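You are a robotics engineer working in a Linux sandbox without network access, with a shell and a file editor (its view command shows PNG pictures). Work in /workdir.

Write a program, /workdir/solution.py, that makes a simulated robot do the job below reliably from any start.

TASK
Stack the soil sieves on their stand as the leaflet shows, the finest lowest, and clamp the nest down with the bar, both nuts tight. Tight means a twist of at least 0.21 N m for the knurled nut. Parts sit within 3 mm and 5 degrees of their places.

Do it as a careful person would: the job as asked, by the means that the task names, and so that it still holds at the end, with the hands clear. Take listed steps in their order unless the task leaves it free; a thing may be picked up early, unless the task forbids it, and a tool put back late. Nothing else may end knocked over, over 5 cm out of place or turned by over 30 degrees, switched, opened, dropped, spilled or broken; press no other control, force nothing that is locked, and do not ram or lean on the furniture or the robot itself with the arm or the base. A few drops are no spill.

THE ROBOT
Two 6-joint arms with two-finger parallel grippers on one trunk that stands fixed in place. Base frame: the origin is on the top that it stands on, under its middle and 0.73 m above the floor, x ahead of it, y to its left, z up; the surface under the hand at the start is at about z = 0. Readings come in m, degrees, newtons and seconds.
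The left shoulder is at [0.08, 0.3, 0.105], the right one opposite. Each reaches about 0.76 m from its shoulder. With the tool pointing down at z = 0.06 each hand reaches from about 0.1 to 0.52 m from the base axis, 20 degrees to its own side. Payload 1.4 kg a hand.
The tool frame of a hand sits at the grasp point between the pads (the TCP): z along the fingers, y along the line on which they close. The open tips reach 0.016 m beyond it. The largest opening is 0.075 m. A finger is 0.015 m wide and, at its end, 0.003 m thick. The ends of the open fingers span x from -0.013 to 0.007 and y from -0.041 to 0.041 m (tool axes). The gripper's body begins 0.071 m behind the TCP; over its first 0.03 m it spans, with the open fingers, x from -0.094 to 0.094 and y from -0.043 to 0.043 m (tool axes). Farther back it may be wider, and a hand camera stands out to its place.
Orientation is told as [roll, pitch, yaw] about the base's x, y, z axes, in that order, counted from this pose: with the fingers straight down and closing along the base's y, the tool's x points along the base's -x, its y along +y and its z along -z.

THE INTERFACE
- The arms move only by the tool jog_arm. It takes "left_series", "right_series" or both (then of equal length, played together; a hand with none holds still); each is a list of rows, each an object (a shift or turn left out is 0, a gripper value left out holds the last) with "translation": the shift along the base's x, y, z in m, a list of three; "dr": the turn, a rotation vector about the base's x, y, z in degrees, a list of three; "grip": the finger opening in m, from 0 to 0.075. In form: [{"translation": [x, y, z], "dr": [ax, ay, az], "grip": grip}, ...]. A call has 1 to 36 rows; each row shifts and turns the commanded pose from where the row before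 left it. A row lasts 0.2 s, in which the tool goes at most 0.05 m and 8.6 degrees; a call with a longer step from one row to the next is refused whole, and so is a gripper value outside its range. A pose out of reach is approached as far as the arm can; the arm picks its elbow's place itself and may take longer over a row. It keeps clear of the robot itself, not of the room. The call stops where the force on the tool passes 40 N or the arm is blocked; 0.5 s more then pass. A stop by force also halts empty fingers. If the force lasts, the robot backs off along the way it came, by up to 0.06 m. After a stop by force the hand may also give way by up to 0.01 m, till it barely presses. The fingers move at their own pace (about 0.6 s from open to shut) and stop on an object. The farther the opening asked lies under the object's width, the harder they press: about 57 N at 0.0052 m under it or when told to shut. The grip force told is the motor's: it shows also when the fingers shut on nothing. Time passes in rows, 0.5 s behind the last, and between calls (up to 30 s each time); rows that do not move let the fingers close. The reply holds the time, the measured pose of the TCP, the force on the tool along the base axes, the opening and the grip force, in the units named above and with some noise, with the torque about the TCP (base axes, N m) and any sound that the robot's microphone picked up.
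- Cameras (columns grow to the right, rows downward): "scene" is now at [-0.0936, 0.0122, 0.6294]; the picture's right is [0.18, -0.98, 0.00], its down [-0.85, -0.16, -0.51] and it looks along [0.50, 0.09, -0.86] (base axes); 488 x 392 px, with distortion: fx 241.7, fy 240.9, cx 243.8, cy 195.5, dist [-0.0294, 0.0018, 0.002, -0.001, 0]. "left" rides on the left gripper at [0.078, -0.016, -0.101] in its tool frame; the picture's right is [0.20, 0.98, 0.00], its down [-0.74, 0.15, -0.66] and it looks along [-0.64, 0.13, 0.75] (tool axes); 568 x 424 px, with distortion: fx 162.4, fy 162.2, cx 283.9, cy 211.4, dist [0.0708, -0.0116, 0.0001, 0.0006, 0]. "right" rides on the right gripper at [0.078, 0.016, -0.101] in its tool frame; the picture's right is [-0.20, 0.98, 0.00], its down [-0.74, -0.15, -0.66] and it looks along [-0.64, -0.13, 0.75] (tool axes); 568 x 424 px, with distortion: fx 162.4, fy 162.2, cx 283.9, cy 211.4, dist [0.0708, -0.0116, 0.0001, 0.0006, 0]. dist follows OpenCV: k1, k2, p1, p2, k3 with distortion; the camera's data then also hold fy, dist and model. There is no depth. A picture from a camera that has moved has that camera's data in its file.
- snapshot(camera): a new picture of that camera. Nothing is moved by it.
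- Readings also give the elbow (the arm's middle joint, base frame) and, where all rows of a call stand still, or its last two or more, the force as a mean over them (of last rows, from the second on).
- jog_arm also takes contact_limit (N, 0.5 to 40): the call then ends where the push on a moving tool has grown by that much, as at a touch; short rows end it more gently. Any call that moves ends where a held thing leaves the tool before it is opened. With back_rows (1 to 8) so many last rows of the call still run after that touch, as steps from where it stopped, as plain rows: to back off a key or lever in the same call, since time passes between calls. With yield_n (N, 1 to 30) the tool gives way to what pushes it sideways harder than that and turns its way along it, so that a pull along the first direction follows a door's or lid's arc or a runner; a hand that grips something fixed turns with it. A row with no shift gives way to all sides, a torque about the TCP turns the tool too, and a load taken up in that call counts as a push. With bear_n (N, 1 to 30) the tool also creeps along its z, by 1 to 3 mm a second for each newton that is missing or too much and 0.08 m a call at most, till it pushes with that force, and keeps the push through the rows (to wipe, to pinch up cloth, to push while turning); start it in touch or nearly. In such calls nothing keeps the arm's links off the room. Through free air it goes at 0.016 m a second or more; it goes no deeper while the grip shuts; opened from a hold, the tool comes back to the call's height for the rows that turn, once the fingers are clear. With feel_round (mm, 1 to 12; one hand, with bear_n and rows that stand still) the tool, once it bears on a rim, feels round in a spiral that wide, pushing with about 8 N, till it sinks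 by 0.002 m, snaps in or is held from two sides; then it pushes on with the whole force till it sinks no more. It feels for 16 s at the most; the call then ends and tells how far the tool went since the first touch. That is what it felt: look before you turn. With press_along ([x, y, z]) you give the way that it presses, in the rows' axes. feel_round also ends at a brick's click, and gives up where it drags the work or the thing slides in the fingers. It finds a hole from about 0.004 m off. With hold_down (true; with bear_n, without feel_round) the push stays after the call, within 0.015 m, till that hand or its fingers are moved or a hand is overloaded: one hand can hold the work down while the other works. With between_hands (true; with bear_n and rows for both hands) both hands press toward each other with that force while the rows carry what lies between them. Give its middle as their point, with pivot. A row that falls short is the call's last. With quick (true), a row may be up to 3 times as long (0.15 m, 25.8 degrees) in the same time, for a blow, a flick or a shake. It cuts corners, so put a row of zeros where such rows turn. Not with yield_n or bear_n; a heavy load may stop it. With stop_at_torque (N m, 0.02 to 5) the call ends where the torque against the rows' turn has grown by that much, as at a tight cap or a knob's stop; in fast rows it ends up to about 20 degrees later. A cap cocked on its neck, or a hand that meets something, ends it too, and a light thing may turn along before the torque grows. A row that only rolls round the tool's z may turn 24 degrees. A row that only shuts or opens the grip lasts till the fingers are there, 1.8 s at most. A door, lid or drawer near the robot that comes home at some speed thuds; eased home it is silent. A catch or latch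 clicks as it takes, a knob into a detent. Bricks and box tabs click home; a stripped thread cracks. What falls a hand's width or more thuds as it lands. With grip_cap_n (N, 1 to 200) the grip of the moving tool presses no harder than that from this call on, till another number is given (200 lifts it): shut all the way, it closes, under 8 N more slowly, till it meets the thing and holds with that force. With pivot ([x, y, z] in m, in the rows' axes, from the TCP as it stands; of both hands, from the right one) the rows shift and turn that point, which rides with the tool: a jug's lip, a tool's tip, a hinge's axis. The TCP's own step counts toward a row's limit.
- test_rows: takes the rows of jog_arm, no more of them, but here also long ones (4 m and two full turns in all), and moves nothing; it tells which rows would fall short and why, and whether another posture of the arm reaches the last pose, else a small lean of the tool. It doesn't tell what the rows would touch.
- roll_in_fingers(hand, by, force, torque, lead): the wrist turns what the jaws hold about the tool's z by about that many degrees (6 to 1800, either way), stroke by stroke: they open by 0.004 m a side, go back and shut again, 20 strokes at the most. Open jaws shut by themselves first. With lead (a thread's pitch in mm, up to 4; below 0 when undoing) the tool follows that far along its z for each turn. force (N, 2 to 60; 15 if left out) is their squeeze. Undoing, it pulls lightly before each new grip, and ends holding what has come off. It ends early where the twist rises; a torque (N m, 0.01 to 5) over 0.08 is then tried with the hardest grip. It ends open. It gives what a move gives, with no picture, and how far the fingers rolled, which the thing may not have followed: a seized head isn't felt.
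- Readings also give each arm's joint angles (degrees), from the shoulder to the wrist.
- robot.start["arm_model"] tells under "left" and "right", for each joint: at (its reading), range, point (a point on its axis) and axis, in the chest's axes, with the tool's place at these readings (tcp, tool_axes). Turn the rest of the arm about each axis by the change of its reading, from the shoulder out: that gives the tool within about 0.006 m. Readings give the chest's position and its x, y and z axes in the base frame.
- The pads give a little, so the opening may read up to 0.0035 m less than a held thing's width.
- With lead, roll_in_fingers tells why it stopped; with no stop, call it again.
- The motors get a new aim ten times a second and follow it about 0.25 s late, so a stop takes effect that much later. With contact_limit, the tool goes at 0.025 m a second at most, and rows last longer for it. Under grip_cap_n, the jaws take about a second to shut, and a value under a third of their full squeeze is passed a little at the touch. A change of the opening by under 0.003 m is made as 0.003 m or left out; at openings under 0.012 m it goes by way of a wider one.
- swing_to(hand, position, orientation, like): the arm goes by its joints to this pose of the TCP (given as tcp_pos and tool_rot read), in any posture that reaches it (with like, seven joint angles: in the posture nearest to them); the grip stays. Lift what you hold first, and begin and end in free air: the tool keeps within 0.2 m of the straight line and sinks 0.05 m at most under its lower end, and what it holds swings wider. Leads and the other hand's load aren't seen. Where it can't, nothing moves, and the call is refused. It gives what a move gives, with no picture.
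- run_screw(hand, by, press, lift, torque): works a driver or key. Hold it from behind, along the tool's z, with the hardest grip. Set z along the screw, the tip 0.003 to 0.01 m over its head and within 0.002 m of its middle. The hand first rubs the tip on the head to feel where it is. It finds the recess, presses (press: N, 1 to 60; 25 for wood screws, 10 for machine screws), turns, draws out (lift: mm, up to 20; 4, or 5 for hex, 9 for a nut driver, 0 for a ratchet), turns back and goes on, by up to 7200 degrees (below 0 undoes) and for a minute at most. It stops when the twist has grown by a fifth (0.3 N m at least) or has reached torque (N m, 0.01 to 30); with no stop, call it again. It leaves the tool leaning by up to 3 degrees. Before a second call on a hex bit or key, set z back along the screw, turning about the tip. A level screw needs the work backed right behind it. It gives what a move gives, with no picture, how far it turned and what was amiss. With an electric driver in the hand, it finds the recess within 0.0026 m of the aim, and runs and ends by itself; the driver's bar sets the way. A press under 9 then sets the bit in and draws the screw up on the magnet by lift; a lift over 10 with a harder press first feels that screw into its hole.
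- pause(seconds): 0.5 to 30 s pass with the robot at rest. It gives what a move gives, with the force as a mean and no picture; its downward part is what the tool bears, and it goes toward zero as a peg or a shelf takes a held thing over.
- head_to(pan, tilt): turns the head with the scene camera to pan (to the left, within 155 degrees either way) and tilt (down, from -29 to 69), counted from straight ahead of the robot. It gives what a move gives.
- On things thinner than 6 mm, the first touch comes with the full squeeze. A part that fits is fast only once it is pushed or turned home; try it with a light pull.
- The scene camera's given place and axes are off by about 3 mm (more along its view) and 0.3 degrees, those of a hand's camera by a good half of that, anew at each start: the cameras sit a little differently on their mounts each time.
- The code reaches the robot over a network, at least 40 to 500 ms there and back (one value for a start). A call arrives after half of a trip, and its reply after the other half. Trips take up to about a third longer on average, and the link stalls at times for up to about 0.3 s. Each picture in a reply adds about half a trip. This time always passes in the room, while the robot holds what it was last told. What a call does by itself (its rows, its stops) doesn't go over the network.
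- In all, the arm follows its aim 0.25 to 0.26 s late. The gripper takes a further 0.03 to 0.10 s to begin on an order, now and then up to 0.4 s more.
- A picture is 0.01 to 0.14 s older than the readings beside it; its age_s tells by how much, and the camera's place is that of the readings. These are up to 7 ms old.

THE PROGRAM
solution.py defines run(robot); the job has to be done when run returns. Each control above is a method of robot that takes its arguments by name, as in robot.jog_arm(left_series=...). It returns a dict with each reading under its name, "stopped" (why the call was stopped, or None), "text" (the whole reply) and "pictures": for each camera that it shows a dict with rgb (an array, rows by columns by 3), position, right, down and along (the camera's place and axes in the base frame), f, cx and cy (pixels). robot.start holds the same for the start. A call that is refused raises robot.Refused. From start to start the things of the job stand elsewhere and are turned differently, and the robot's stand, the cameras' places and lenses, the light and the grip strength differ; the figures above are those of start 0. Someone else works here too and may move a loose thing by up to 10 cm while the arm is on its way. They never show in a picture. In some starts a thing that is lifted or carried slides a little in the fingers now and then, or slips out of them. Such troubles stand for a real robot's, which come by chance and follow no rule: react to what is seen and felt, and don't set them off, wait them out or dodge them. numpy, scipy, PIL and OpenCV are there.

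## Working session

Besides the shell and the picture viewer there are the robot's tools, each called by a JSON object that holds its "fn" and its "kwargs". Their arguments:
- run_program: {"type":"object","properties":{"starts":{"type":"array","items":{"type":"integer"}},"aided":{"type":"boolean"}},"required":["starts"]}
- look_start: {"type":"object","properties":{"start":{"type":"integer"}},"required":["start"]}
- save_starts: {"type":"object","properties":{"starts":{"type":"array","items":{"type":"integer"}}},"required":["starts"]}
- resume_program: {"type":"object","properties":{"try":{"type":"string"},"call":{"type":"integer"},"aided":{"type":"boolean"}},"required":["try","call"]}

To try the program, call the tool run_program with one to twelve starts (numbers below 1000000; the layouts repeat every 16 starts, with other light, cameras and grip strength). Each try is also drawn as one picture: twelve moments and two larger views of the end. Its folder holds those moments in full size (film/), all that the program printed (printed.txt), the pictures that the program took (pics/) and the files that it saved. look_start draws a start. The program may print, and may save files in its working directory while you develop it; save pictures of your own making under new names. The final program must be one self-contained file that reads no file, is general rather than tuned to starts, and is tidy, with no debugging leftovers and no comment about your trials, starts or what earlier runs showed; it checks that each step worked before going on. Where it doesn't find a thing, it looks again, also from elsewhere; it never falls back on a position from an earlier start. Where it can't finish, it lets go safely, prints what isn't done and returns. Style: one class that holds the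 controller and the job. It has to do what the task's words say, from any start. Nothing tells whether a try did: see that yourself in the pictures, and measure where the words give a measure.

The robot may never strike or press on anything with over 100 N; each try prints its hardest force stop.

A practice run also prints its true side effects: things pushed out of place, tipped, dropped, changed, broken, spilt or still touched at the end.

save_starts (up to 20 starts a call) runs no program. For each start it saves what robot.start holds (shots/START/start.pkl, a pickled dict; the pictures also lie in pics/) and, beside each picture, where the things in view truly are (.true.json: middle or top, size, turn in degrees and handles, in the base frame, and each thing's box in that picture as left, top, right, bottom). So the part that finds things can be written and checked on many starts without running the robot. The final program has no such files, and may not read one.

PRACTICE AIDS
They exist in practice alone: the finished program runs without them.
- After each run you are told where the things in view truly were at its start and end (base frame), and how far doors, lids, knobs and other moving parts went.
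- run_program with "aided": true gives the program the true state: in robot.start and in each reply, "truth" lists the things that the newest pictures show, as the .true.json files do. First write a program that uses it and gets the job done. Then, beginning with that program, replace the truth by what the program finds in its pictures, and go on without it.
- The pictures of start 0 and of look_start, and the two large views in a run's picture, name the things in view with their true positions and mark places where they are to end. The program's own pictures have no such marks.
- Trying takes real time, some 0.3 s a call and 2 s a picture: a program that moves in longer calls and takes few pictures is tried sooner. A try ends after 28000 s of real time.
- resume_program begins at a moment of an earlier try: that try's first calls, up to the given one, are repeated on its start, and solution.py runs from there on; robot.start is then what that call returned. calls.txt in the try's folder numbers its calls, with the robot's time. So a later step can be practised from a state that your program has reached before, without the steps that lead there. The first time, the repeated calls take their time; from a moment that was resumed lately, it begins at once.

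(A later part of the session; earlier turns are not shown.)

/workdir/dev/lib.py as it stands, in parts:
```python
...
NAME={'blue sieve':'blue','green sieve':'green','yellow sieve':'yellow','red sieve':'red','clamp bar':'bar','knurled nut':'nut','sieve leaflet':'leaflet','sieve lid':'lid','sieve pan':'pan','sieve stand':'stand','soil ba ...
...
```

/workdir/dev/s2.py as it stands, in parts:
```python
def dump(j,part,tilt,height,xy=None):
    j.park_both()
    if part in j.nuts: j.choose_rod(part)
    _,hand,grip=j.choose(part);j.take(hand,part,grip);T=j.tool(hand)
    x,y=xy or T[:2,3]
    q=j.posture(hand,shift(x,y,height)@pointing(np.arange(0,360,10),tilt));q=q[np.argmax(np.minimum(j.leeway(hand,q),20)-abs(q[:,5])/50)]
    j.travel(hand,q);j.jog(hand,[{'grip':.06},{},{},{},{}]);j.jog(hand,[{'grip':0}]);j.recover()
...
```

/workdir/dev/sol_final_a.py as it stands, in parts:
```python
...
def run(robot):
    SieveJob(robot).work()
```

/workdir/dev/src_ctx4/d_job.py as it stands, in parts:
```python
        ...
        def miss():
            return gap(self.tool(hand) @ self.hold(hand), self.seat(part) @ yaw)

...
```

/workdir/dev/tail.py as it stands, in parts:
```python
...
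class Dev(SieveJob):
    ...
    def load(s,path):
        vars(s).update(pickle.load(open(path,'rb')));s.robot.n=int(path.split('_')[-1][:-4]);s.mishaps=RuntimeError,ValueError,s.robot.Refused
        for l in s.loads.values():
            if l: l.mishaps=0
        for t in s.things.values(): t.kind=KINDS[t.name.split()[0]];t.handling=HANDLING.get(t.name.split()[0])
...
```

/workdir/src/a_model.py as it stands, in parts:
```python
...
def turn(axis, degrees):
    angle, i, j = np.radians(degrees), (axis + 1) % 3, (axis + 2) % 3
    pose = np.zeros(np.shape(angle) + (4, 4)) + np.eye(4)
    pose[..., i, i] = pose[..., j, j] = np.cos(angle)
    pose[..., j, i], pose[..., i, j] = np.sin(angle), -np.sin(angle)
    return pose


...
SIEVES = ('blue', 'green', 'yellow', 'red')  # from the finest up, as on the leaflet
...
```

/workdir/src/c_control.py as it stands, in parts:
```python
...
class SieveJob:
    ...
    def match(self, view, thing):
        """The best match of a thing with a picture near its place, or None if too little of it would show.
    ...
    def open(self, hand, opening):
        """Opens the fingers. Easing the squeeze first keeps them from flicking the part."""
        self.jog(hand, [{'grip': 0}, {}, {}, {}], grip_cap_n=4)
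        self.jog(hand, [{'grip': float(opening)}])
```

```bash
cd /workdir; grep -n "MARK\|Could not" runs/039_start100/out.txt | cut -c1-120 | head -16; n=$(grep -n "did not close cleanly" runs/039_start100/out.txt | cut -d: -f1); sed -n $((n-22)),$((n+1))p runs/039_start100/out.txt | cut -c1-190
```

```text
1:== MARK next find the parts 0 real 0 [([0.357, -0.117, 0.096], 0)]
84:== MARK next fit the pan 26 real 284 [([0.357, -0.117, 0.096], 0), ([0.614, -0.427, 0.015], 0)]
138:== MARK next fit the blue 57 real 341 [([0.357, -0.117, 0.096], 0), ([0.215, 0.238, 0.018], 0)]
183:== MARK next fit the green 83 real 393 [([0.357, -0.117, 0.096], 0), ([0.16, -0.44, 0.018], 0)]
202:Could not fit the green yet: the fingers did not close cleanly on the green.
204:== MARK failed 95 real 412 [([0.357, -0.117, 0.096], 0)]
251:== MARK next fit the yellow 122 real 469 [([0.357, -0.117, 0.096], 0), ([0.432, 0.094, 0.018], 0)]
296:== MARK next fit the red 148 real 530 [([0.357, -0.117, 0.096], 0), ([0.334, -0.305, 0.018], 0)]
339:== MARK next fit the lid 173 real 584 [([0.357, -0.117, 0.096], 0), ([0.257, 0.084, 0.017], 0)]
399:Could not fit the lid yet: the lid does not sit right.
401:== MARK failed 208 real 691 [([0.357, -0.117, 0.096], 0)]
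476:Could not fit the lid yet: the lid does not go into its seat.
478:== MARK failed 250 real 828 [([0.357, -0.117, 0.096], 0)]
516:== MARK next fit the bar 271 real 876 [([0.357, -0.117, 0.096], 0), ([0.531, 0.288, 0.008], 0)]
593:== MARK next put on nut 1 320 real 1037 [([0.357, -0.117, 0.096], 0)]
619:Could not put on nut 1 yet: the right arm was stopped: the held thing left the tool.
  @83 r sight stand True sc 0.75 ev 243 su 0.8 d [ 0.6  0.4 -0.2  0.1 -0.  -0.1] [0.3607, -0.1112, 0.0, 11.5335]
  @83 r sight blue True sc 0.72 ev 299 su 0.0 d [-0.1  0.2 -0.1  0.1 -0.   0.1] [0.0004, -0.0009, 0.0411, 0.0, 0.0663, 0.1057]
   SEAT blue [ 0.4 -0.9  0.1] 0.1
== MARK next fit the green 83 real 393 [([0.357, -0.117, 0.096], 0), ([0.16, -0.44, 0.018], 0)]
  route right 3 0.3s room 0.013
  #84 jog_ r 14 t173.0 [0.2835, -0.3001, 0.4434] F [1.1, 0.4, -2.0] T [0.01, -0.05, 0.0] w 0.0261 0.1   
  @85 s sight stand True sc 0.81 ev 233 su 0.6 d [ 0.3  0.1 -1.  -0.1 -0.1  0.1] [0.3608, -0.1113, 0.0, 11.5327]
  @85 s sight lid True sc 0.94 ev 62 su 0.1 d [-0.1  0.1 -0.   0.1  0.  -0. ] [0.2606, 0.0897, 0.0, 0.0]
CHOOSE green 0 3.94 right ('tilt 28', array([-0.005 ,  0.0488,  0.031 ])) 1.5s
  route right 3 0.2s room 0.022
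  #86 jog_ r 15 t178.0 [0.2062, -0.4119, 0.0641] F [2.0, -1.4, 1.4] T [0.05, 0.02, 0.0] w 0.0261 0.1   
  @87 r sight green True sc 0.65 ev 231 su 0.2 d [ 0.3  0.5  0.9  0.  -0.  -0. ] [0.1645, -0.4361, 0.0, 0.0]
  @87 r sight red True sc 0.68 ev 74 su 0.7 d [ 0.4  0.8  0.9  0.1 -0.   0.1] [0.3386, -0.2998, 0.0, 0.0]
  @87 r sight nut 2 True sc 0.85 ev 40 su 0.4 d [-0.4 -0.6 -0.   0.  -0.  -0. ] [0.2931, -0.4609, 0.0, 0.0]
  #88 jog_ r 3 t179.8 [0.2068, -0.4136, 0.0517] F [0.9, 1.4, 2.4] T [0.06, 0.01, -0.01] w 0.0261 0.1   
  @89 r sight green True sc 0.62 ev 238 su 0.6 d [-0.5  0.3  0.   0.1 -0.1 -0.2] [0.1643, -0.4358, 0.0, 0.0]
  #90 jog_ r 11 t182.9 [0.2072, -0.4151, 0.0242] F [0.7, 0.3, 2.0] T [0.03, 0.03, -0.01] w 0.0261 0.0   {'contact_limit': 20}
  @91 r sight green True sc 0.62 ev 229 su 0.8 d [-0.3  0.4  0.1  0.3 -0.1 -0.1] [0.1643, -0.4359, 0.0, 0.0]
  #92 jog_ r 1 t184.3 [0.2068, -0.4167, 0.024] F [0.2, -0.3, 3.4] T [0.1, 0.4, 0.01] w 0.0052 54.0   {'grip_cap_n': 200}
   STROKE [] []
  #93 jog_ r 4 t185.7 [0.207, -0.416, 0.0236] F [0.3, 0.6, 0.2] T [0.0, 0.01, 0.02] w 0.0058 6.5   {'grip_cap_n': 4}
  #94 jog_ r 1 t186.7 [0.207, -0.416, 0.0236] F [0.8, 0.7, -0.5] T [0.01, -0.03, -0.01] w 0.0258 0.0   
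Could not fit the green yet: the fingers did not close cleanly on the green.
   ALL [('sieve ', [0.357, -0.117, 0.096], 0), ('sieve ', [0.358, -0.118, 0.033], 0), ('blue s', [0.357, -0.118, 0.059], 0), ('green ', [0.162, -0.44, 0.018], 0), ('yellow', [0.432, 0.094, 0
```

```bash
cd /workdir; sed -n 339,516p runs/039_start100/out.txt | grep "MISS\|watch\|SEAT\|Could\|CHOOSE\|sight lid\|contact_limit\|ALL" | sed -E "s/^   ALL.*'red si', [^)]*\), (\([^)]*\)).*/   ALL \1/" | cut -c1-150
```

```text
  @175 s sight lid True sc 0.94 ev 62 su 0.1 d [-0.1 -0.  -0.   0.1  0.  -0. ] [0.2605, 0.0896, 0.0, 0.0]
CHOOSE lid 0 4.00 right ('tilt 28', array([-0.005 ,  0.    ,  0.0295])) 1.7s
  @178 r sight lid True sc 0.88 ev 157 su 1.0 d [ 0.6 -0.4 -0.4 -0.2  0.  -0.1] [0.2604, 0.0896, 0.0, 0.0]
  @180 r sight lid True sc 0.83 ev 161 su 1.5 d [-0.9 -0.1  0.3 -0.3 -0.  -0.1] [0.2604, 0.0896, 0.0, 0.0]
  #181 jog_ r 11 t316.5 [0.2619, 0.0719, 0.0256] F [-0.4, -0.1, 2.4] T [-0.07, 0.03, 0.01] w 0.0438 0.0   {'contact_limit': 20}
  @182 r sight lid True sc 0.80 ev 169 su 1.3 d [-1.  -0.   0.2 -0.   0.   0.1] [0.2605, 0.0895, 0.0, 0.0]
  @185 r watch lid True sc 0.77 ev 144 su 1.2 d [ 0.6  0.2  0.8 -0.  -0.  -0.2] [ 9.7 -0.  29.5] lean 0.2
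  @187 r watch lid True sc 0.71 ev 122 su 1.1 d [ 0.1  0.6  0.1 -1.   0.2  0.1] [ 9.2  0.  29.1] lean 0.8
  @189 r watch lid True sc 0.73 ev 123 su 0.0 d [ 0.   0.1 -0.  -0.1  0.   0. ] [ 9.2 -0.  29.1] lean 0.1
   MISS at 15: [ 0.5  0.3 15.3  0.  -0.1 -0.2]
  @191 r watch lid True sc 0.73 ev 124 su 0.0 d [-0.   0.1 -0.2 -0.   0.   0. ] [ 9.2  0.  29.1] lean 0.2
   MISS at 11: [-0.1 -0.5 11.3 -0.1  0.1 -0.3]
  @193 r watch lid True sc 0.71 ev 114 su 0.1 d [ 0.1  0.2  0.2 -0.1  0.   0. ] [ 9.2  0.  29.1] lean 0.2
   MISS at 3: [-0.7 -0.9  2.9 -0.1  0.1 -0.1]
  #194 jog_ r 3 t334.4 [0.3574, -0.1247, 0.1777] F [2.6, 1.5, 2.3] T [0.01, -0.05, -0.03] w 0.0209 53.8   {'contact_limit': 12}
  @195 r watch lid True sc 0.74 ev 116 su 0.1 d [ 0.   0.2  0.2 -0.   0.   0. ] [ 9.2  0.  29.1] lean 0.3
   MISS at 1: [ 1.4  0.9  2.3  0.1 -0.3 -0. ]
  #196 jog_ r 2 t336.1 [0.3573, -0.1246, 0.1774] F [2.2, 1.9, 3.7] T [0.01, -0.07, -0.04] w 0.0209 53.6   {'contact_limit': 12}
  @197 r watch lid True sc 0.75 ev 115 su 0.1 d [ 0.   0.2  0.1 -0.   0.   0. ] [ 9.2  0.  29.1] lean 0.5
   MISS at 1: [ 1.4  1.1  2.2  0.2 -0.5  0.2]
  #198 jog_ r 2 t337.8 [0.3574, -0.1248, 0.1773] F [0.9, 0.8, 2.7] T [-0.05, -0.13, -0.04] w 0.0209 54.5   {'contact_limit': 12}
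  @199 r watch lid True sc 0.76 ev 116 su 0.2 d [ 0.1  0.1  0.3 -0.   0.   0. ] [ 9.2  0.  29.2] lean 0.5
   MISS at 1: [ 1.5  0.9  2.2  0.3 -0.5  0.4]
  #200 jog_ r 2 t339.4 [0.3576, -0.1252, 0.1773] F [2.0, 2.5, 3.8] T [-0.04, -0.11, -0.01] w 0.0209 53.4   {'contact_limit': 12}
  @201 r watch lid True sc 0.74 ev 116 su 0.1 d [ 0.1  0.1  0.2 -0.   0.   0. ] [ 9.2  0.  29.2] lean 0.5
   MISS at 1: [ 1.6  0.6  2.2  0.3 -0.4  0.4]
  #202 jog_ r 2 t341.1 [0.3572, -0.1242, 0.1773] F [-1.9, -1.3, -0.3] T [0.02, -0.17, 0.01] w 0.0209 53.9   {'contact_limit': 12}
  @203 r watch lid True sc 0.77 ev 116 su 0.1 d [0.1 0.1 0.2 0.  0.  0. ] [ 9.3  0.  29.2] lean 0.3
   MISS at 1: [ 1.3  1.5  2.4  0.1 -0.4  0.5]
  @207 r sight lid True sc 0.75 ev 140 su 3.0 d [-4.2  0.8  0.3 -0.6  0.1  0.1] [0.0027, -0.0028, 0.1532, 0.0, 0.214, -0.5164]
   SEAT lid [ 2.7 -2.8  0.2] 0.6
Could not fit the lid yet: the lid does not sit right.
   ALL ('sieve ', [0.36, -0.119, 0.17], 0)
   SEAT lid [ 2.7 -2.8  0.2] 0.6
CHOOSE lid 0 3.44 right ('tilt 28', array([-0.005 ,  0.    ,  0.0295])) 0.8s
  @214 r sight lid True sc 0.75 ev 132 su 0.4 d [-0.5 -0.2  0.  -0.  -0.  -0.1] [0.0027, -0.0029, 0.1531, 0.0, 0.1282, -0.5512]
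  @216 r sight lid True sc 0.77 ev 144 su 0.1 d [-0.1  0.2  0.  -0.   0.  -0. ] [0.0027, -0.0028, 0.1532, 0.0, 0.1053, -0.5806]
  #217 jog_ r 10 t361.0 [0.3605, -0.1276, 0.176] F [0.9, 1.6, 5.3] T [-0.08, 0.01, 0.06] w 0.0435 0.1   {'contact_limit': 20}
  @218 r sight lid True sc 0.74 ev 149 su 0.6 d [-0.2  0.3  0.4 -0.   0.1  0.2] [0.0027, -0.0027, 0.1533, 0.0, 0.2083, -0.5738]
  @223 r watch lid True sc 0.61 ev 124 su 0.1 d [-0.1 -0.2 -0.2  0.2  0.   0.1] [11.4 -0.1 28.8] lean 0.0
  @225 r watch lid True sc 0.72 ev 123 su 0.9 d [ 0.1  0.5  0.1 -0.8  0.1  0.1] [11.4 -0.1 28.8] lean 0.9
  @227 r watch lid True sc 0.73 ev 123 su 0.3 d [ 0.1  0.3 -0.  -0.4  0.1  0.1] [11.4 -0.1 28.8] lean 0.5
   MISS at 15: [-1.3 -0.5 13.9 -0.1  0.4 -0.1]
  @229 r watch lid True sc 0.75 ev 124 su 0.3 d [ 0.1  0.3 -0.1 -0.3  0.1  0.1] [11.4 -0.1 28.7] lean 0.4
   MISS at 11: [-0.9  0.4  9.9 -0.2  0.4  0.1]
  @231 r watch lid True sc 0.77 ev 124 su 0.2 d [ 0.1  0.3 -0.1 -0.2  0.   0. ] [11.4 -0.1 28.8] lean 0.8
   MISS at 3: [ 0.6  1.3  6.2  0.5 -0.6  0.1]
  @233 r watch lid True sc 0.73 ev 123 su 0.3 d [ 0.1  0.3 -0.  -0.4  0.1  0. ] [11.3 -0.1 28.7] lean 0.4
   MISS at 15: [ 0.9  1.4 13.8 -0.  -0.3 -0. ]
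  @235 r watch lid True sc 0.72 ev 125 su 0.6 d [ 0.1  0.4  0.1 -0.7  0.1  0.1] [11.3 -0.1 28.7] lean 0.4
   MISS at 11: [-0.4 -1.  10.1 -0.3  0.2 -0.2]
  @237 r watch lid True sc 0.74 ev 121 su 0.6 d [ 0.1  0.5  0.1 -0.6  0.1  0.1] [11.3 -0.1 28.7] lean 0.3
   MISS at 3: [-0.6  0.3  5.9  0.1 -0.4 -0. ]
  @239 r watch lid True sc 0.72 ev 122 su 0.3 d [ 0.1  0.3 -0.  -0.4  0.1  0.1] [11.3 -0.1 28.7] lean 0.3
   MISS at 15: [ 0.9  0.6 13.2  0.  -0.2  0.1]
  @241 r watch lid True sc 0.73 ev 126 su 0.3 d [ 0.1  0.3 -0.1 -0.4  0.1  0.1] [11.3 -0.1 28.7] lean 0.3
   MISS at 11: [-0.8 -0.8 10.  -0.3  0.2 -0. ]
  @243 r watch lid True sc 0.75 ev 125 su 0.3 d [ 0.1  0.3  0.  -0.3  0.1  0.1] [11.3 -0.1 28.7] lean 0.3
   MISS at 3: [ 0.1  0.5  5.5  0.3 -0.1  0.1]
  @245 r watch lid True sc 0.73 ev 124 su 0.3 d [ 0.1  0.3  0.  -0.4  0.1  0.1] [11.3 -0.1 28.8] lean 0.3
   MISS at 15: [ 0.5  0.6 13.4  0.2  0.   0.1]
  @247 r watch lid True sc 0.74 ev 125 su 0.4 d [ 0.1  0.3 -0.  -0.5  0.1  0.1] [11.3 -0.1 28.8] lean 0.4
   MISS at 11: [-0.8 -0.3  9.8 -0.1  0.4  0.1]
  @249 r watch lid True sc 0.76 ev 125 su 0.5 d [ 0.1  0.5  0.1 -0.6  0.1  0.1] [11.3 -0.1 28.8] lean 0.2
   MISS at 3: [-0.2  0.6  5.7  0.2  0.1  0.3]
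Could not fit the lid yet: the lid does not go into its seat.
   ALL ('sieve ', [0.358, -0.117, 0.176], 1)
  #251 jog_ r 6 t401.4 [0.3594, -0.1246, 0.2162] F [-2.9, -2.3, -3.3] T [0.07, -0.01, 0.03] w 0.0209 53.9   {'contact_limit': 15}
  @252 r watch lid True sc 0.63 ev 122 su 0.4 d [-0.   0.3 -0.4 -0.2  0.  -0. ] [11.3 -0.1 28.8] lean 0.2
  @255 r watch lid True sc 0.72 ev 122 su 0.4 d [ 0.1  0.3  0.1 -0.5  0.1  0.1] [11.3 -0.1 28.8] lean 0.6
  @257 r watch lid True sc 0.72 ev 123 su 1.0 d [ 0.2  0.4  0.1 -0.7  0.1  0.1] [11.3 -0.1 28.8] lean 0.4
   MISS at 15: [-0.9 -1.  14.5 -0.4  0.2  0. ]
  @259 r watch lid True sc 0.73 ev 125 su 0.5 d [ 0.1  0.3  0.1 -0.5  0.1  0.1] [11.3 -0.1 28.9] lean 0.3
   MISS at 11: [-0.4 -0.6 10.6 -0.3  0.1  0. ]
  @261 r watch lid True sc 0.74 ev 114 su 0.6 d [ 0.2  0.3  0.2 -0.3  0.1  0.1] [11.3 -0.1 28.9] lean 0.4
   MISS at 3: [ 0.6  0.4  2.8 -0.  -0.4 -0.2]
  #262 jog_ r 3 t412.4 [0.3593, -0.1255, 0.177] F [-0.5, -0.2, -1.7] T [-0.02, -0.03, -0.04] w 0.0209 53.9   {'contact_limit': 12}
  @263 r watch lid True sc 0.72 ev 111 su 0.4 d [ 0.1  0.4  0.3 -0.5  0.1  0.1] [11.3 -0.1 28.9] lean 0.4
   MISS at 1: [ 1.3  0.6  0.7  0.2 -0.3 -0.4]
  #264 jog_ r 2 t414.1 [0.3592, -0.126, 0.1774] F [-2.0, -0.7, -2.8] T [0.01, -0.01, -0.03] w 0.0209 54.4   {'contact_limit': 12}
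  @265 r watch lid True sc 0.72 ev 111 su 0.3 d [ 0.1  0.4  0.2 -0.4  0.1  0.1] [11.3 -0.1 28.9] lean 0.3
   MISS at 1: [ 1.   0.2  1.1  0.1 -0.3 -0.2]
  #266 jog_ r 2 t415.9 [0.3592, -0.126, 0.1775] F [-2.4, 0.2, -2.3] T [-0.02, -0.04, -0.04] w 0.0209 54.9   {'contact_limit': 12}
  @267 r watch lid True sc 0.72 ev 110 su 0.8 d [ 0.2  0.4  0.4 -0.6  0.1  0.1] [11.3 -0.1 28.9] lean 0.3
   MISS at 1: [ 1.   0.3  1.2  0.1 -0.3 -0.1]
  @271 r sight lid True sc 0.76 ev 141 su 0.6 d [ 0.1 -1.  -0.4 -0.5 -0.1 -0.4] [0.0001, 0.0002, 0.1525, 0.0, -0.3363, -0.5518]
   SEAT lid [ 0.1  0.2 -0.5] 0.6
```

```bash
cd /workdir; ls runs/039_start100 | grep -v "^ck_"; ls runs/039_start100/film | head -30; cat dev/brief.py; head -c 1500 dev/cen3.py
```

```text
calls.txt
film
film.png
log.pkl
out.txt
pics
printed.txt
solution.py
00_0s.png
01_242s.png
02_535s.png
03_781s.png
04_1062s.png
05_1192s.png
06_1269s.png
07_1338s.png
08_1472s.png
09_1653s.png
10_1683s.png
11_1983s.png
# brief.py run [start] : mishaps, false sightings, slides and seats of each try
import sys,re,glob,numpy as np
for d in sorted(glob.glob('/workdir/runs/%03d_start%s'%(int(sys.argv[1]),(sys.argv[2:]or['*'])[0]))):
    out=[];f=[];n=0;seat=[];prev=None;strokes=0
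    for l in open(d+'/out.txt'):
        l=l.rstrip();m=re.match(r'  [#@](\d+) ',l);n=int(m[1]) if m else n
        if m:=re.match(r'  (@\d+ \w \w+ .*?) (False|None) (sc \S+ ev \S+ su \S+)?',l): f.append(m[1]+' '+(m[3] or 'None'))
        elif m:=re.match(r'  @\d+ \w watch (\w+(?: \d)?) True sc (\S+) ev \S+ su \S+ d \[([^\]]*)\]',l):
            p=np.array(m[3].split(),float)
            if np.linalg.norm(p[:3])>4 or np.linalg.norm(p[3:])>9: out.append('slide %s @%d %.0fmm %.0fdeg'%(m[1],n,np.linalg.norm(p[:3]),np.linalg.norm(p[3:])))
        elif m:=re.match(r'   SEAT (\w+(?: \d)?) \[([^\]]*)\] (\S+)',l): p=np.array(m[2].split(),float);seat.append('%s%.1f'%(m[1][0],np.hypot(*p[:2])))
        elif 'Could not' in l: out.append('#%d %s'%(n,l[10:125]))
        elif 'sound' in l: out.append('#%d %s'%(n,l[l.index('sound'):][:50]))
        elif re.search('Not done|Traceback|Error',l): out.append(l[:100])
        strokes+='STROKE' in l
    print('##',d[18:],' '.join(seat),'strokes',strokes)
    if f: print('   false x%d:'%len(f),' | '.join(f[:4]))
    for o in out[:12]: print('   !',o)
# cen3.py run : true offsets from the stand's axis at each step (mm), where any exceeds 2.1
exec(open('/workdir/dev/lib.py').read())
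import re
for d in sorted(glob.glob('/workdir/runs/%03d_start*'%int(sys.argv[1]))):
    txt=open(d+'/out.txt').read();L=pickle.load(open(d+'/log.pkl','rb'))['log']
    marks=[(m[1],int(m[2])) for m in re.finditer(r'== MARK (.*?) (\d+) real',txt)]
    def tr(name,b):
        v=[t['centre'] for e in L[:b] for t in e[2].get('truth',[]) if NAME.get(t['name'])==name];return np.array(v[-1])[:2]*1e3 if v else np.full(2,np.nan)
    for p in ('pan',*SIEVES,'lid'):
        o=[(tr(p,n+1)-tr('stand',n+1)).round() for _,n in marks];o=[(i,v) for i,v in enumerate(o) if norm(v)<8]
        if o and max(norm(v) for _,v in o)>2.1: print(d[-7:],p,' '.join('%d:%d,%d'%(i,*v) for i,v in o))
```

```bash
cd /workdir; cat > dev/cen4.py <<'EOF'
# cen4.py run... : true offsets (mm) from the stand's axis when last seen, and what the program believed at seating
import sys,re,glob,numpy as np
for r in sys.argv[1:]:
  for d in sorted(glob.glob('/workdir/runs/%03d_start*'%int(r))):
    A=[l for l in open(d+'/out.txt') if l.startswith('   ALL')]
    if not A: continue
    A=eval(A[-1][6:]);S=[c for n,c,t in A if c[2]==.096]
    if not S: continue
    o=sorted((c[2],round((c[0]-S[0][0])*1e3),round((c[1]-S[0][1])*1e3)) for n,c,t in A if np.hypot(c[0]-S[0][0],c[1]-S[0][1])<.01 and c[2]!=.096)
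    print(d[14:],' '.join('%2d,%2d%s'%(x,y,'*' if np.hypot(x,y)>2.5 else ' ') for z,x,y in o))
EOF
python3 dev/cen4.py 35 38 39; python3 - <<'EOF'
import json
print(json.load(open('/workdir/shots/0/pics/000_scene.true.json')).keys())
d=json.load(open('/workdir/shots/0/pics/000_scene.true.json'))
print({k:v for k,v in d.items() if k!='things'}); print(d['things'][:2])
EOF
```

```text
035_start50  0, 0   0, 0   1, 0 
035_start51  1,-2   1, 0   2, 0 
035_start52  1, 1   2, 1   3, 2*  2, 2*  1, 2   0, 1   1,-1 
035_start54 -1, 0  -1, 0   0, 0 
035_start55  2,-1 
035_start56  1,-2   2,-3*  2,-2*  2,-1   1,-1   1,-1 
035_start57  0, 1   1, 1 
035_start58  0, 2   0, 3*
035_start60  0, 1 
035_start61  1, 0   1, 0   1, 1   1,-1   1,-1   2,-1 
038_start48 -1,-1   0,-1  -1,-1  -2,-1  -2,-1  -2,-2*  0,-1 
038_start49  1, 1   2, 0   3, 0*  2, 0   1, 1   0, 0   1, 0 
038_start50  1, 0   1, 0   2,-1   1,-1   0, 0   0, 1   1, 0 
038_start51  1,-2   0,-2   1,-1   1,-1   1,-2 
038_start53  1, 1   2, 0   1, 0   0, 0   0, 0  -1,-1   0, 0 
038_start54  0, 1   0, 0   0, 0   1, 0   1, 0   1, 0  -1, 0 
038_start55  1, 0   1, 1   0, 0   1, 0   1, 0   1, 0   1, 1 
038_start56  0,-1   0,-2   1,-2   0,-1   0,-1  -1, 0   0,-1 
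038_start57  2, 0   2, 0   1, 0   2, 0   3, 0*  2, 1   1, 0 
038_start58  0, 0   0, 0   0, 1   1, 1   1, 1   1, 0  -1, 1 
038_start61  1, 0   1, 0   1, 0   1,-1   0,-1 
039_start100  1, 0   2,-1   2,-1   3,-2*  3,-1*  2,-2*  1, 0 
039_start101  0, 2   0, 1   0, 0   1, 0   0,-1   1,-2   1, 0 
039_start102  0, 1   0, 1   0, 0   0, 0   1, 1   0, 0  -1,-1 
039_start103  0, 0   1, 0   0, 0   1, 0   1, 0   2, 0   1, 0 
039_start104  0,-1   1, 0   1,-1   2, 0   2,-1   0,-1   1, 0 
039_start105  1,-1   1, 0   1, 0   2, 0   1, 0   1, 0   1, 0 
039_start107  0, 0   0, 0   0,-1   0,-1   0,-1  -1, 0 
039_start108 -1, 0   0, 0   1, 0   0, 0   0,-1   0,-1   1, 0 
039_start109  0, 0   0,-1   1,-2   0,-2  -1,-2  -2,-3*
039_start110  1, 0   1, 0   0, 0   1, 1   1, 1   1, 0   1,-1 
039_start111 -1, 1  -1, 2  -1, 1  -1, 1   0, 1   1, 1   0, 1 
dict_keys(['time_s', 'things'])
{'time_s': 0.0}
[{'name': 'sieve stand', 'centre': [0.378, 0.066, 0.096], 'size': [0.2, 0.135, 0.191], 'yaw': 110.0, 'tilt': 0, 'foot_top_z': [0.0, 0.191], 'box': [220, 120, 290, 190]}, {'name': 'sieve pan', 'centre': [0.417, -0.164, 0.015], 'size': [0.1, 0.1, 0.03], 'yaw': -86.0, 'tilt': 0, 'foot_top_z': [0.0, 0.03], 'box': [310, 153, 344, 184]}]
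```

View /workdir/runs/039_start100/film.png

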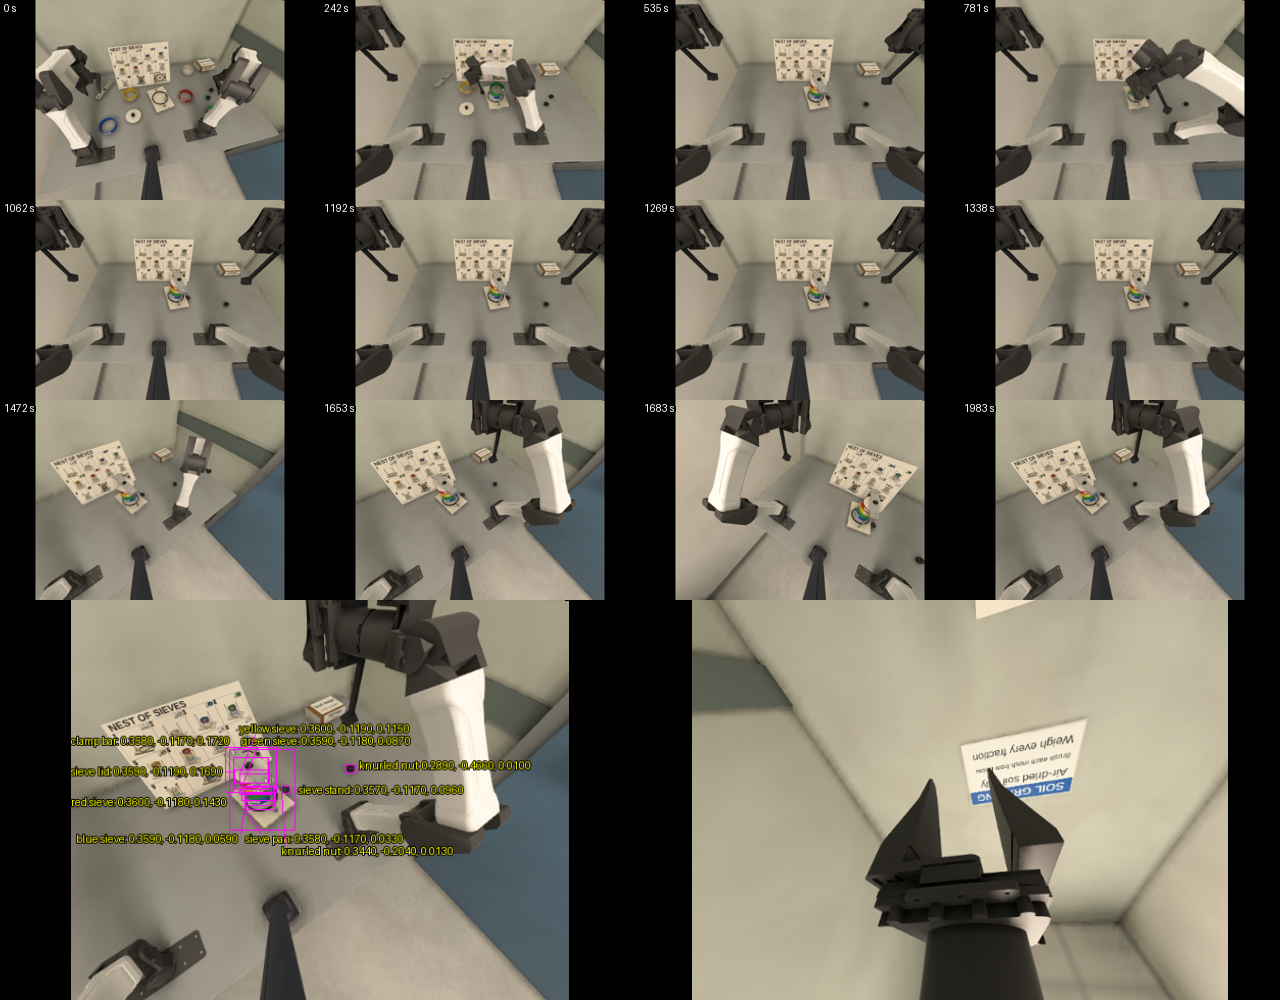

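```bash
cd /workdir; cat > dev/cen5.py <<'EOF'
# cen5.py run... : per part, offsets (mm, base axes) believed before release, believed after, true after, true at the end
exec(open('/workdir/dev/lib.py').read())
import re
R=[]
for r in sys.argv[1:]:
  for d in sorted(glob.glob('/workdir/runs/%03d_start*'%int(r))):
    L=pickle.load(open(d+'/log.pkl','rb'))['log']
    def tr(name,b):
        v=[t['centre'] for e in L[:b] for t in e[2].get('truth',[]) if NAME.get(t['name'])==name];return np.array(v[-1])[:2]*1e3 if v else np.full(2,np.nan)
    n=0;yaw=0;P={};miss=None
    for l in open(d+'/out.txt'):
        if m:=re.match(r'  [#@](\d+) ',l): n=int(m[1])
        if m:=re.match(r'  @\d+ \w sight stand True.*, (\S+)\]$',l.rstrip()): yaw=float(m[1])
        if m:=re.match(r'   MISS at 1: \[([^\]]*)\]',l): miss=np.array(m[1].split(),float)
        if l.startswith('CHOOSE'): hand=l.split()[-9 if 0 else 4] if 'nut' not in l else ''
        if (m:=re.match(r'   SEAT (\w+) \[([^\]]*)\] (\S+)',l)) and miss is not None:
            b=turn(Z,yaw)[:2,:2]@np.array(m[2].split(),float)[:2]
            P[m[1]]=dict(run=d[14:],part=m[1],hand=hand,miss=miss[:2],seen=b,true=tr(m[1],n+1)-tr('stand',n+1),n=n)
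    for p in P.values(): p['end']=tr(p['part'],len(L))-tr('stand',len(L));R.append(p)
pickle.dump(R,open('/tmp/cen.pkl','wb'))
EOF
OMP_NUM_THREADS=1 python3 dev/cen5.py 35 38 39; cat > dev/t3.py <<'EOF'
import pickle,numpy as np
np.set_printoptions(precision=1,suppress=True,linewidth=170)
R=[r for r in pickle.load(open('/tmp/cen.pkl','rb')) if np.linalg.norm(r['end'])<8 and np.linalg.norm(r['true'])<8]
for p in('pan','blue','green','yellow','red','lid','bar'):
    S=[r for r in R if r['part']==p];A={k:np.array([r[k] for r in S]) for k in('miss','seen','true','end')}
    f=lambda a:'%s±%s'%(a.mean(0),a.std(0))
    print(p,len(S),'miss',f(A['miss']),'seen',f(A['seen']),'true',f(A['true']),'true-seen',f(A['true']-A['seen']),'end-true',f(A['end']-A['true']))
for r in R:
    if np.linalg.norm(r['end'])>2.5 or np.linalg.norm(r['true'])>2.5: print(r['run'],r['part'],r['hand'],r['n'],'miss',r['miss'],'seen',r['seen'],'true',r['true'],'end',r['end'])
EOF
python3 dev/t3.py
```

```text
pan 34 miss [0. 0.]±[0.4 0.4] seen [-0.1 -0.1]±[0.6 0.7] true [0.5 0. ]±[0.8 0.8] true-seen [0.6 0.1]±[0.4 0.4] end-true [0. 0.]±[0.5 0.6]
blue 32 miss [ 0.1 -0.2]±[0.5 0.5] seen [ 0.5 -0.2]±[0.7 0.7] true [ 0.6 -0.2]±[0.8 0.8] true-seen [0.1 0. ]±[0.4 0.5] end-true [0.2 0.2]±[0.8 1.1]
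green 31 miss [0.2 0.1]±[0.4 0.4] seen [ 0.6 -0.1]±[0.8 0.6] true [ 0.7 -0. ]±[0.8 0.6] true-seen [0.2 0.1]±[0.5 0.5] end-true [ 0.2 -0.3]±[0.8 0.7]
yellow 28 miss [ 0.2 -0. ]±[0.4 0.3] seen [ 0.6 -0.6]±[0.6 0.6] true [ 1.1 -0.4]±[0.7 0.9] true-seen [0.5 0.1]±[0.4 0.5] end-true [-0.1  0.1]±[0.7 0.9]
red 28 miss [ 0.1 -0.1]±[0.4 0.5] seen [ 0.5 -0.2]±[0.6 0.7] true [ 0.7 -0. ]±[0.7 0.9] true-seen [0.2 0.1]±[0.4 0.5] end-true [ 0.  -0.2]±[0.8 0.9]
lid 26 miss [0.1 0. ]±[0.6 0.4] seen [ 0.4 -0.3]±[0.7 0.8] true [ 0.8 -0.2]±[1. 1.] true-seen [0.4 0. ]±[0.6 0.6] end-true [-0.3 -0.3]±[1.  0.8]
bar 25 miss [-0.   0.2]±[0.5 0.5] seen [-0.2  0.1]±[0.7 0.8] true [ 0.5 -0.1]±[0.8 0.7] true-seen [ 0.7 -0.3]±[0.7 0.9] end-true [-0.  0.]±[0.2 0. ]
035_start52 green right 202 miss [0.2 0.3] seen [ 1.6 -0.3] true [1. 0.] end [3. 2.]
035_start52 yellow right 229 miss [0.7 0.6] seen [ 1.1 -0.2] true [1. 0.] end [2. 2.]
035_start52 lid right 376 miss [1.5 0.4] seen [1.4 0.5] true [3. 2.] end [0. 1.]
035_start56 blue left 110 miss [ 0.4 -0.2] seen [ 1.2 -0.6] true [ 2. -1.] end [ 2. -3.]
035_start56 green left 161 miss [0.2 0.6] seen [ 1.2 -0.9] true [ 2. -1.] end [ 2. -2.]
035_start57 yellow left 229 miss [ 0.5 -0.1] seen [ 1.  -1.7] true [ 2. -2.] end [2. 0.]
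035_start58 blue left 99 miss [-0.1 -0.6] seen [-0.2 -0.9] true [ 0. -1.] end [0. 3.]
038_start48 lid left 251 miss [-0.9  0.1] seen [-1.   0.2] true [-1.  0.] end [-2. -2.]
038_start49 green left 137 miss [ 0.5 -0. ] seen [ 1.7 -0.2] true [2. 0.] end [3. 0.]
038_start52 yellow right 137 miss [-0.3 -0.4] seen [ 1.3 -1.3] true [ 1. -2.] end [ 2. -2.]
038_start57 yellow left 134 miss [ 0.5 -0.4] seen [ 0.8 -1.6] true [ 2. -2.] end [2. 0.]
038_start57 red right 160 miss [0.4 0. ] seen [ 2.  -0.5] true [2. 0.] end [3. 0.]
038_start57 lid right 214 miss [0.6 0.1] seen [ 1.4 -0.1] true [3. 1.] end [2. 1.]
039_start100 yellow right 148 miss [ 0.1 -0.1] seen [ 0.3 -0.3] true [1. 0.] end [ 3. -2.]
039_start100 red right 173 miss [0.1 0.6] seen [0.2 1.2] true [0. 1.] end [ 3. -1.]
039_start100 lid right 271 miss [1.  0.3] seen [0.1 0.2] true [ 2. -1.] end [ 2. -2.]
039_start109 lid left 182 miss [ 0.1 -0.2] seen [ 0.7 -1. ] true [ 1. -1.] end [-2. -3.]
```

```bash
cd /workdir; cat > dev/cen6.py <<'EOF'
# cen6.py run... : in which phase seated parts (and the stand) get shifted
exec(open('/workdir/dev/lib.py').read())
import re,collections
ORDER=['stand','pan',*SIEVES,'lid','bar']
E=[]
for r in sys.argv[1:]:
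  for d in sorted(glob.glob('/workdir/runs/%03d_start*'%int(r))):
    L=pickle.load(open(d+'/log.pkl','rb'))['log']
    n=0;phase={};step=None;seated={'stand':0};steps={};miss={}
    for l in open(d+'/out.txt'):
        if m:=re.match(r'  [#@](\d+) ',l): n=int(m[1]);steps[n]=step
        if m:=re.match(r'== MARK next (.*?) \d+ real',l): step=m[1]
        if m:=re.match(r'   MISS at (\d+): \[([^\]]*)\]',l): phase[n]={'1':'sink','3':'dip','4':'dip','23':'dip','0':'dip'}.get(m[1],'above');miss[n]=np.array(m[2].split(),float)
        if m:=re.match(r'   SEAT (\w+) ',l): phase.setdefault(n,'release');seated.setdefault(m[1],n)
    last={}
    for i,e in enumerate(L):
        for t in e[2].get('truth',[]):
            k=NAME.get(t['name'])
            if k in seated and i>=seated[k]:
                c=np.array(t['centre'][:2])*1e3
                if k in last and 0<norm(c-last[k][1])<6: E.append((d[14:],i,last[k][0],k,steps.get(i),phase.get(i,'other'),c-last[k][1],miss.get(i)))
                last[k]=i,c
pickle.dump(E,open('/tmp/cen6.pkl','wb'))
S=collections.defaultdict(lambda:[0,0])
for e in E:
    top=(e[4] or '').replace('fit the ','');rel=ORDER.index(top)-ORDER.index(e[3]) if top in ORDER else 9
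    key=('bar' if top=='bar' else 'lid' if top=='lid' else 'sieve' if top in ORDER else 'nut',e[5],'stand' if e[3]=='stand' else min(rel,2));S[key][0]+=1;S[key][1]+=e[6]@e[6]
for k,v in sorted(S.items(),key=lambda kv:-kv[1][1])[:22]: print(k,v[0],round(v[1]))
for e in E:
    if norm(e[6])>1.9: print(*e[:6],e[6].round(),e[7])
EOF
OMP_NUM_THREADS=1 python3 dev/cen6.py 35 38 39
```

```text
('lid', 'other', 0) 54 162
('sieve', 'other', 1) 68 125
('lid', 'other', 2) 34 89
('lid', 'other', 1) 27 75
('sieve', 'other', 0) 16 42
('bar', 'other', 1) 19 42
('bar', 'other', 2) 22 33
('sieve', 'other', 2) 14 28
('nut', 'other', 2) 23 27
('nut', 'other', 'stand') 5 6
('sieve', 'dip', 1) 1 5
('sieve', 'dip', 2) 1 2
('lid', 'dip', 2) 1 1
('sieve', 'sink', 2) 1 1
035_start52 97 96 pan fit the blue other [-3. -1.] None
035_start52 120 119 blue fit the blue other [ 1. -2.] None
035_start52 146 145 pan fit the green other [0. 3.] None
035_start52 146 145 blue fit the green other [1. 4.] None
035_start52 190 189 blue fit the green dip [ 1. -2.] [ 0.8  0.9  7.5  0.1 -0.5  0.1]
035_start52 271 270 green fit the lid other [3. 2.] None
035_start52 271 270 yellow fit the lid other [4. 1.] None
035_start52 271 270 red fit the lid other [5. 2.] None
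035_start52 290 289 yellow fit the lid other [0. 2.] None
035_start52 290 289 red fit the lid other [0. 2.] None
035_start52 290 289 lid fit the lid other [-1.  2.] None
035_start52 295 294 lid fit the lid other [1. 2.] None
035_start52 301 300 lid fit the lid other [2. 1.] None
035_start52 303 302 lid fit the lid other [-3. -2.] None
035_start52 307 306 lid fit the lid other [2. 2.] None
035_start52 309 308 lid fit the lid other [-2. -1.] None
035_start52 313 312 lid fit the lid other [2. 1.] None
035_start52 315 314 lid fit the lid other [-2. -2.] None
035_start52 337 336 lid fit the lid other [2. 1.] None
035_start52 363 362 lid fit the lid other [2. 1.] None
035_start52 442 441 lid fit the bar other [-2. -1.] None
035_start56 229 228 blue fit the lid other [ 0. -3.] None
035_start58 111 110 pan fit the green other [0. 2.] None
035_start58 111 110 blue fit the green other [0. 4.] None
035_start61 58 57 pan fit the pan other [-2.  0.] None
035_start61 59 58 pan fit the pan other [-3.  0.] None
035_start61 75 74 pan fit the pan other [-2.  0.] None
038_start48 265 264 lid fit the bar other [-1. -2.] None
039_start100 205 204 green fit the lid other [ 2. -2.] None
039_start100 205 204 yellow fit the lid other [ 1. -2.] None
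039_start100 205 204 red fit the lid other [ 2. -3.] None
039_start100 224 223 lid fit the lid other [-4.  2.] None
039_start100 226 225 lid fit the lid other [0. 2.] None
039_start100 234 233 lid fit the lid other [-2. -1.] None
039_start100 238 237 lid fit the lid other [2. 1.] None
039_start100 240 239 lid fit the lid other [-2. -1.] None
039_start101 107 106 pan fit the green other [0. 2.] None
039_start104 225 208 red fit the bar other [ 0. -2.] None
039_start104 225 208 lid fit the bar other [ 0. -2.] None
039_start108 383 382 nut put on nut 1 other [0. 2.] None
039_start109 123 122 green fit the yellow other [ 2. -2.] None
039_start109 194 193 red fit the bar other [-2. -1.] None
039_start109 194 193 lid fit the bar other [-3. -2.] None
```

```bash
cd /workdir; python3 - <<'EOF'
s=open('dev/cen6.py').read()
s=s.replace("phase.get(i,'other'),c-last[k][1],miss.get(i))","kind(i),c-last[k][1],miss.get(i+1))")
s=s.replace("    last={}\n","""    last={}
    def kind(i):
        name,k,o=L[i];rows=k.get('left_series') or k.get('right_series') or []
        if name!='jog_arm': return name
        if k.get('grip_cap_n')==4: return 'ease'
        if k.get('grip_cap_n')==200: return 'close'
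        if len(rows)==1 and 'grip' in rows[0]: return 'open'
        if L[i-2][1].get('grip_cap_n')==4: return 'rise'
        if len(rows)==26 and phase.get(i-1)=='sink': return 'coil'
        return phase.get(i+1,'other')
""")
s=s.replace("if norm(e[6])>1.9:","if norm(e[6])>1.9 and e[3] not in e[4]:")
open('dev/cen6.py','w').write(s)
EOF
OMP_NUM_THREADS=1 python3 dev/cen6.py 35 38 39
```

```text
('lid', 'above', 0) 28 97
('lid', 'open', 2) 8 49
('lid', 'open', 1) 3 43
('sieve', 'other', 1) 7 38
('lid', 'other', 0) 10 35
('sieve', 'dip', 1) 22 29
('sieve', 'sink', 1) 23 24
('sieve', 'ease', 1) 11 19
('bar', 'other', 1) 3 19
('lid', 'other', 2) 9 17
('lid', 'dip', 0) 10 15
('sieve', 'other', 2) 2 13
('sieve', 'open', 1) 3 12
('sieve', 'close', 0) 4 12
('sieve', 'above', 0) 6 11
('bar', 'sink', 2) 9 11
('lid', 'dip', 1) 9 10
('bar', 'sink', 1) 6 10
('bar', 'other', 2) 4 10
('lid', 'other', 1) 7 9
('sieve', 'other', 0) 1 9
('lid', 'close', 2) 4 8
035_start52 97 96 pan fit the blue open [-3. -1.] None
035_start52 146 145 pan fit the green other [0. 3.] None
035_start52 146 145 blue fit the green other [1. 4.] None
035_start52 190 189 blue fit the green snapshot [ 1. -2.] None
035_start52 271 270 green fit the lid open [3. 2.] None
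035_start52 271 270 yellow fit the lid open [4. 1.] None
035_start52 271 270 red fit the lid open [5. 2.] None
035_start52 290 289 yellow fit the lid close [0. 2.] None
035_start52 290 289 red fit the lid close [0. 2.] None
035_start52 442 441 lid fit the bar sink [-2. -1.] [-1.1 -1.3  9.   0.3 -0.4 -0.3]
035_start56 229 228 blue fit the lid other [ 0. -3.] None
035_start58 111 110 pan fit the green other [0. 2.] None
035_start58 111 110 blue fit the green other [0. 4.] None
038_start48 265 264 lid fit the bar other [-1. -2.] None
039_start100 205 204 green fit the lid open [ 2. -2.] None
039_start100 205 204 yellow fit the lid open [ 1. -2.] None
039_start100 205 204 red fit the lid open [ 2. -3.] None
039_start101 107 106 pan fit the green open [0. 2.] None
039_start104 225 208 red fit the bar close [ 0. -2.] None
039_start104 225 208 lid fit the bar close [ 0. -2.] None
039_start109 123 122 green fit the yellow ease [ 2. -2.] None
039_start109 194 193 red fit the bar other [-2. -1.] None
039_start109 194 193 lid fit the bar other [-3. -2.] None
```

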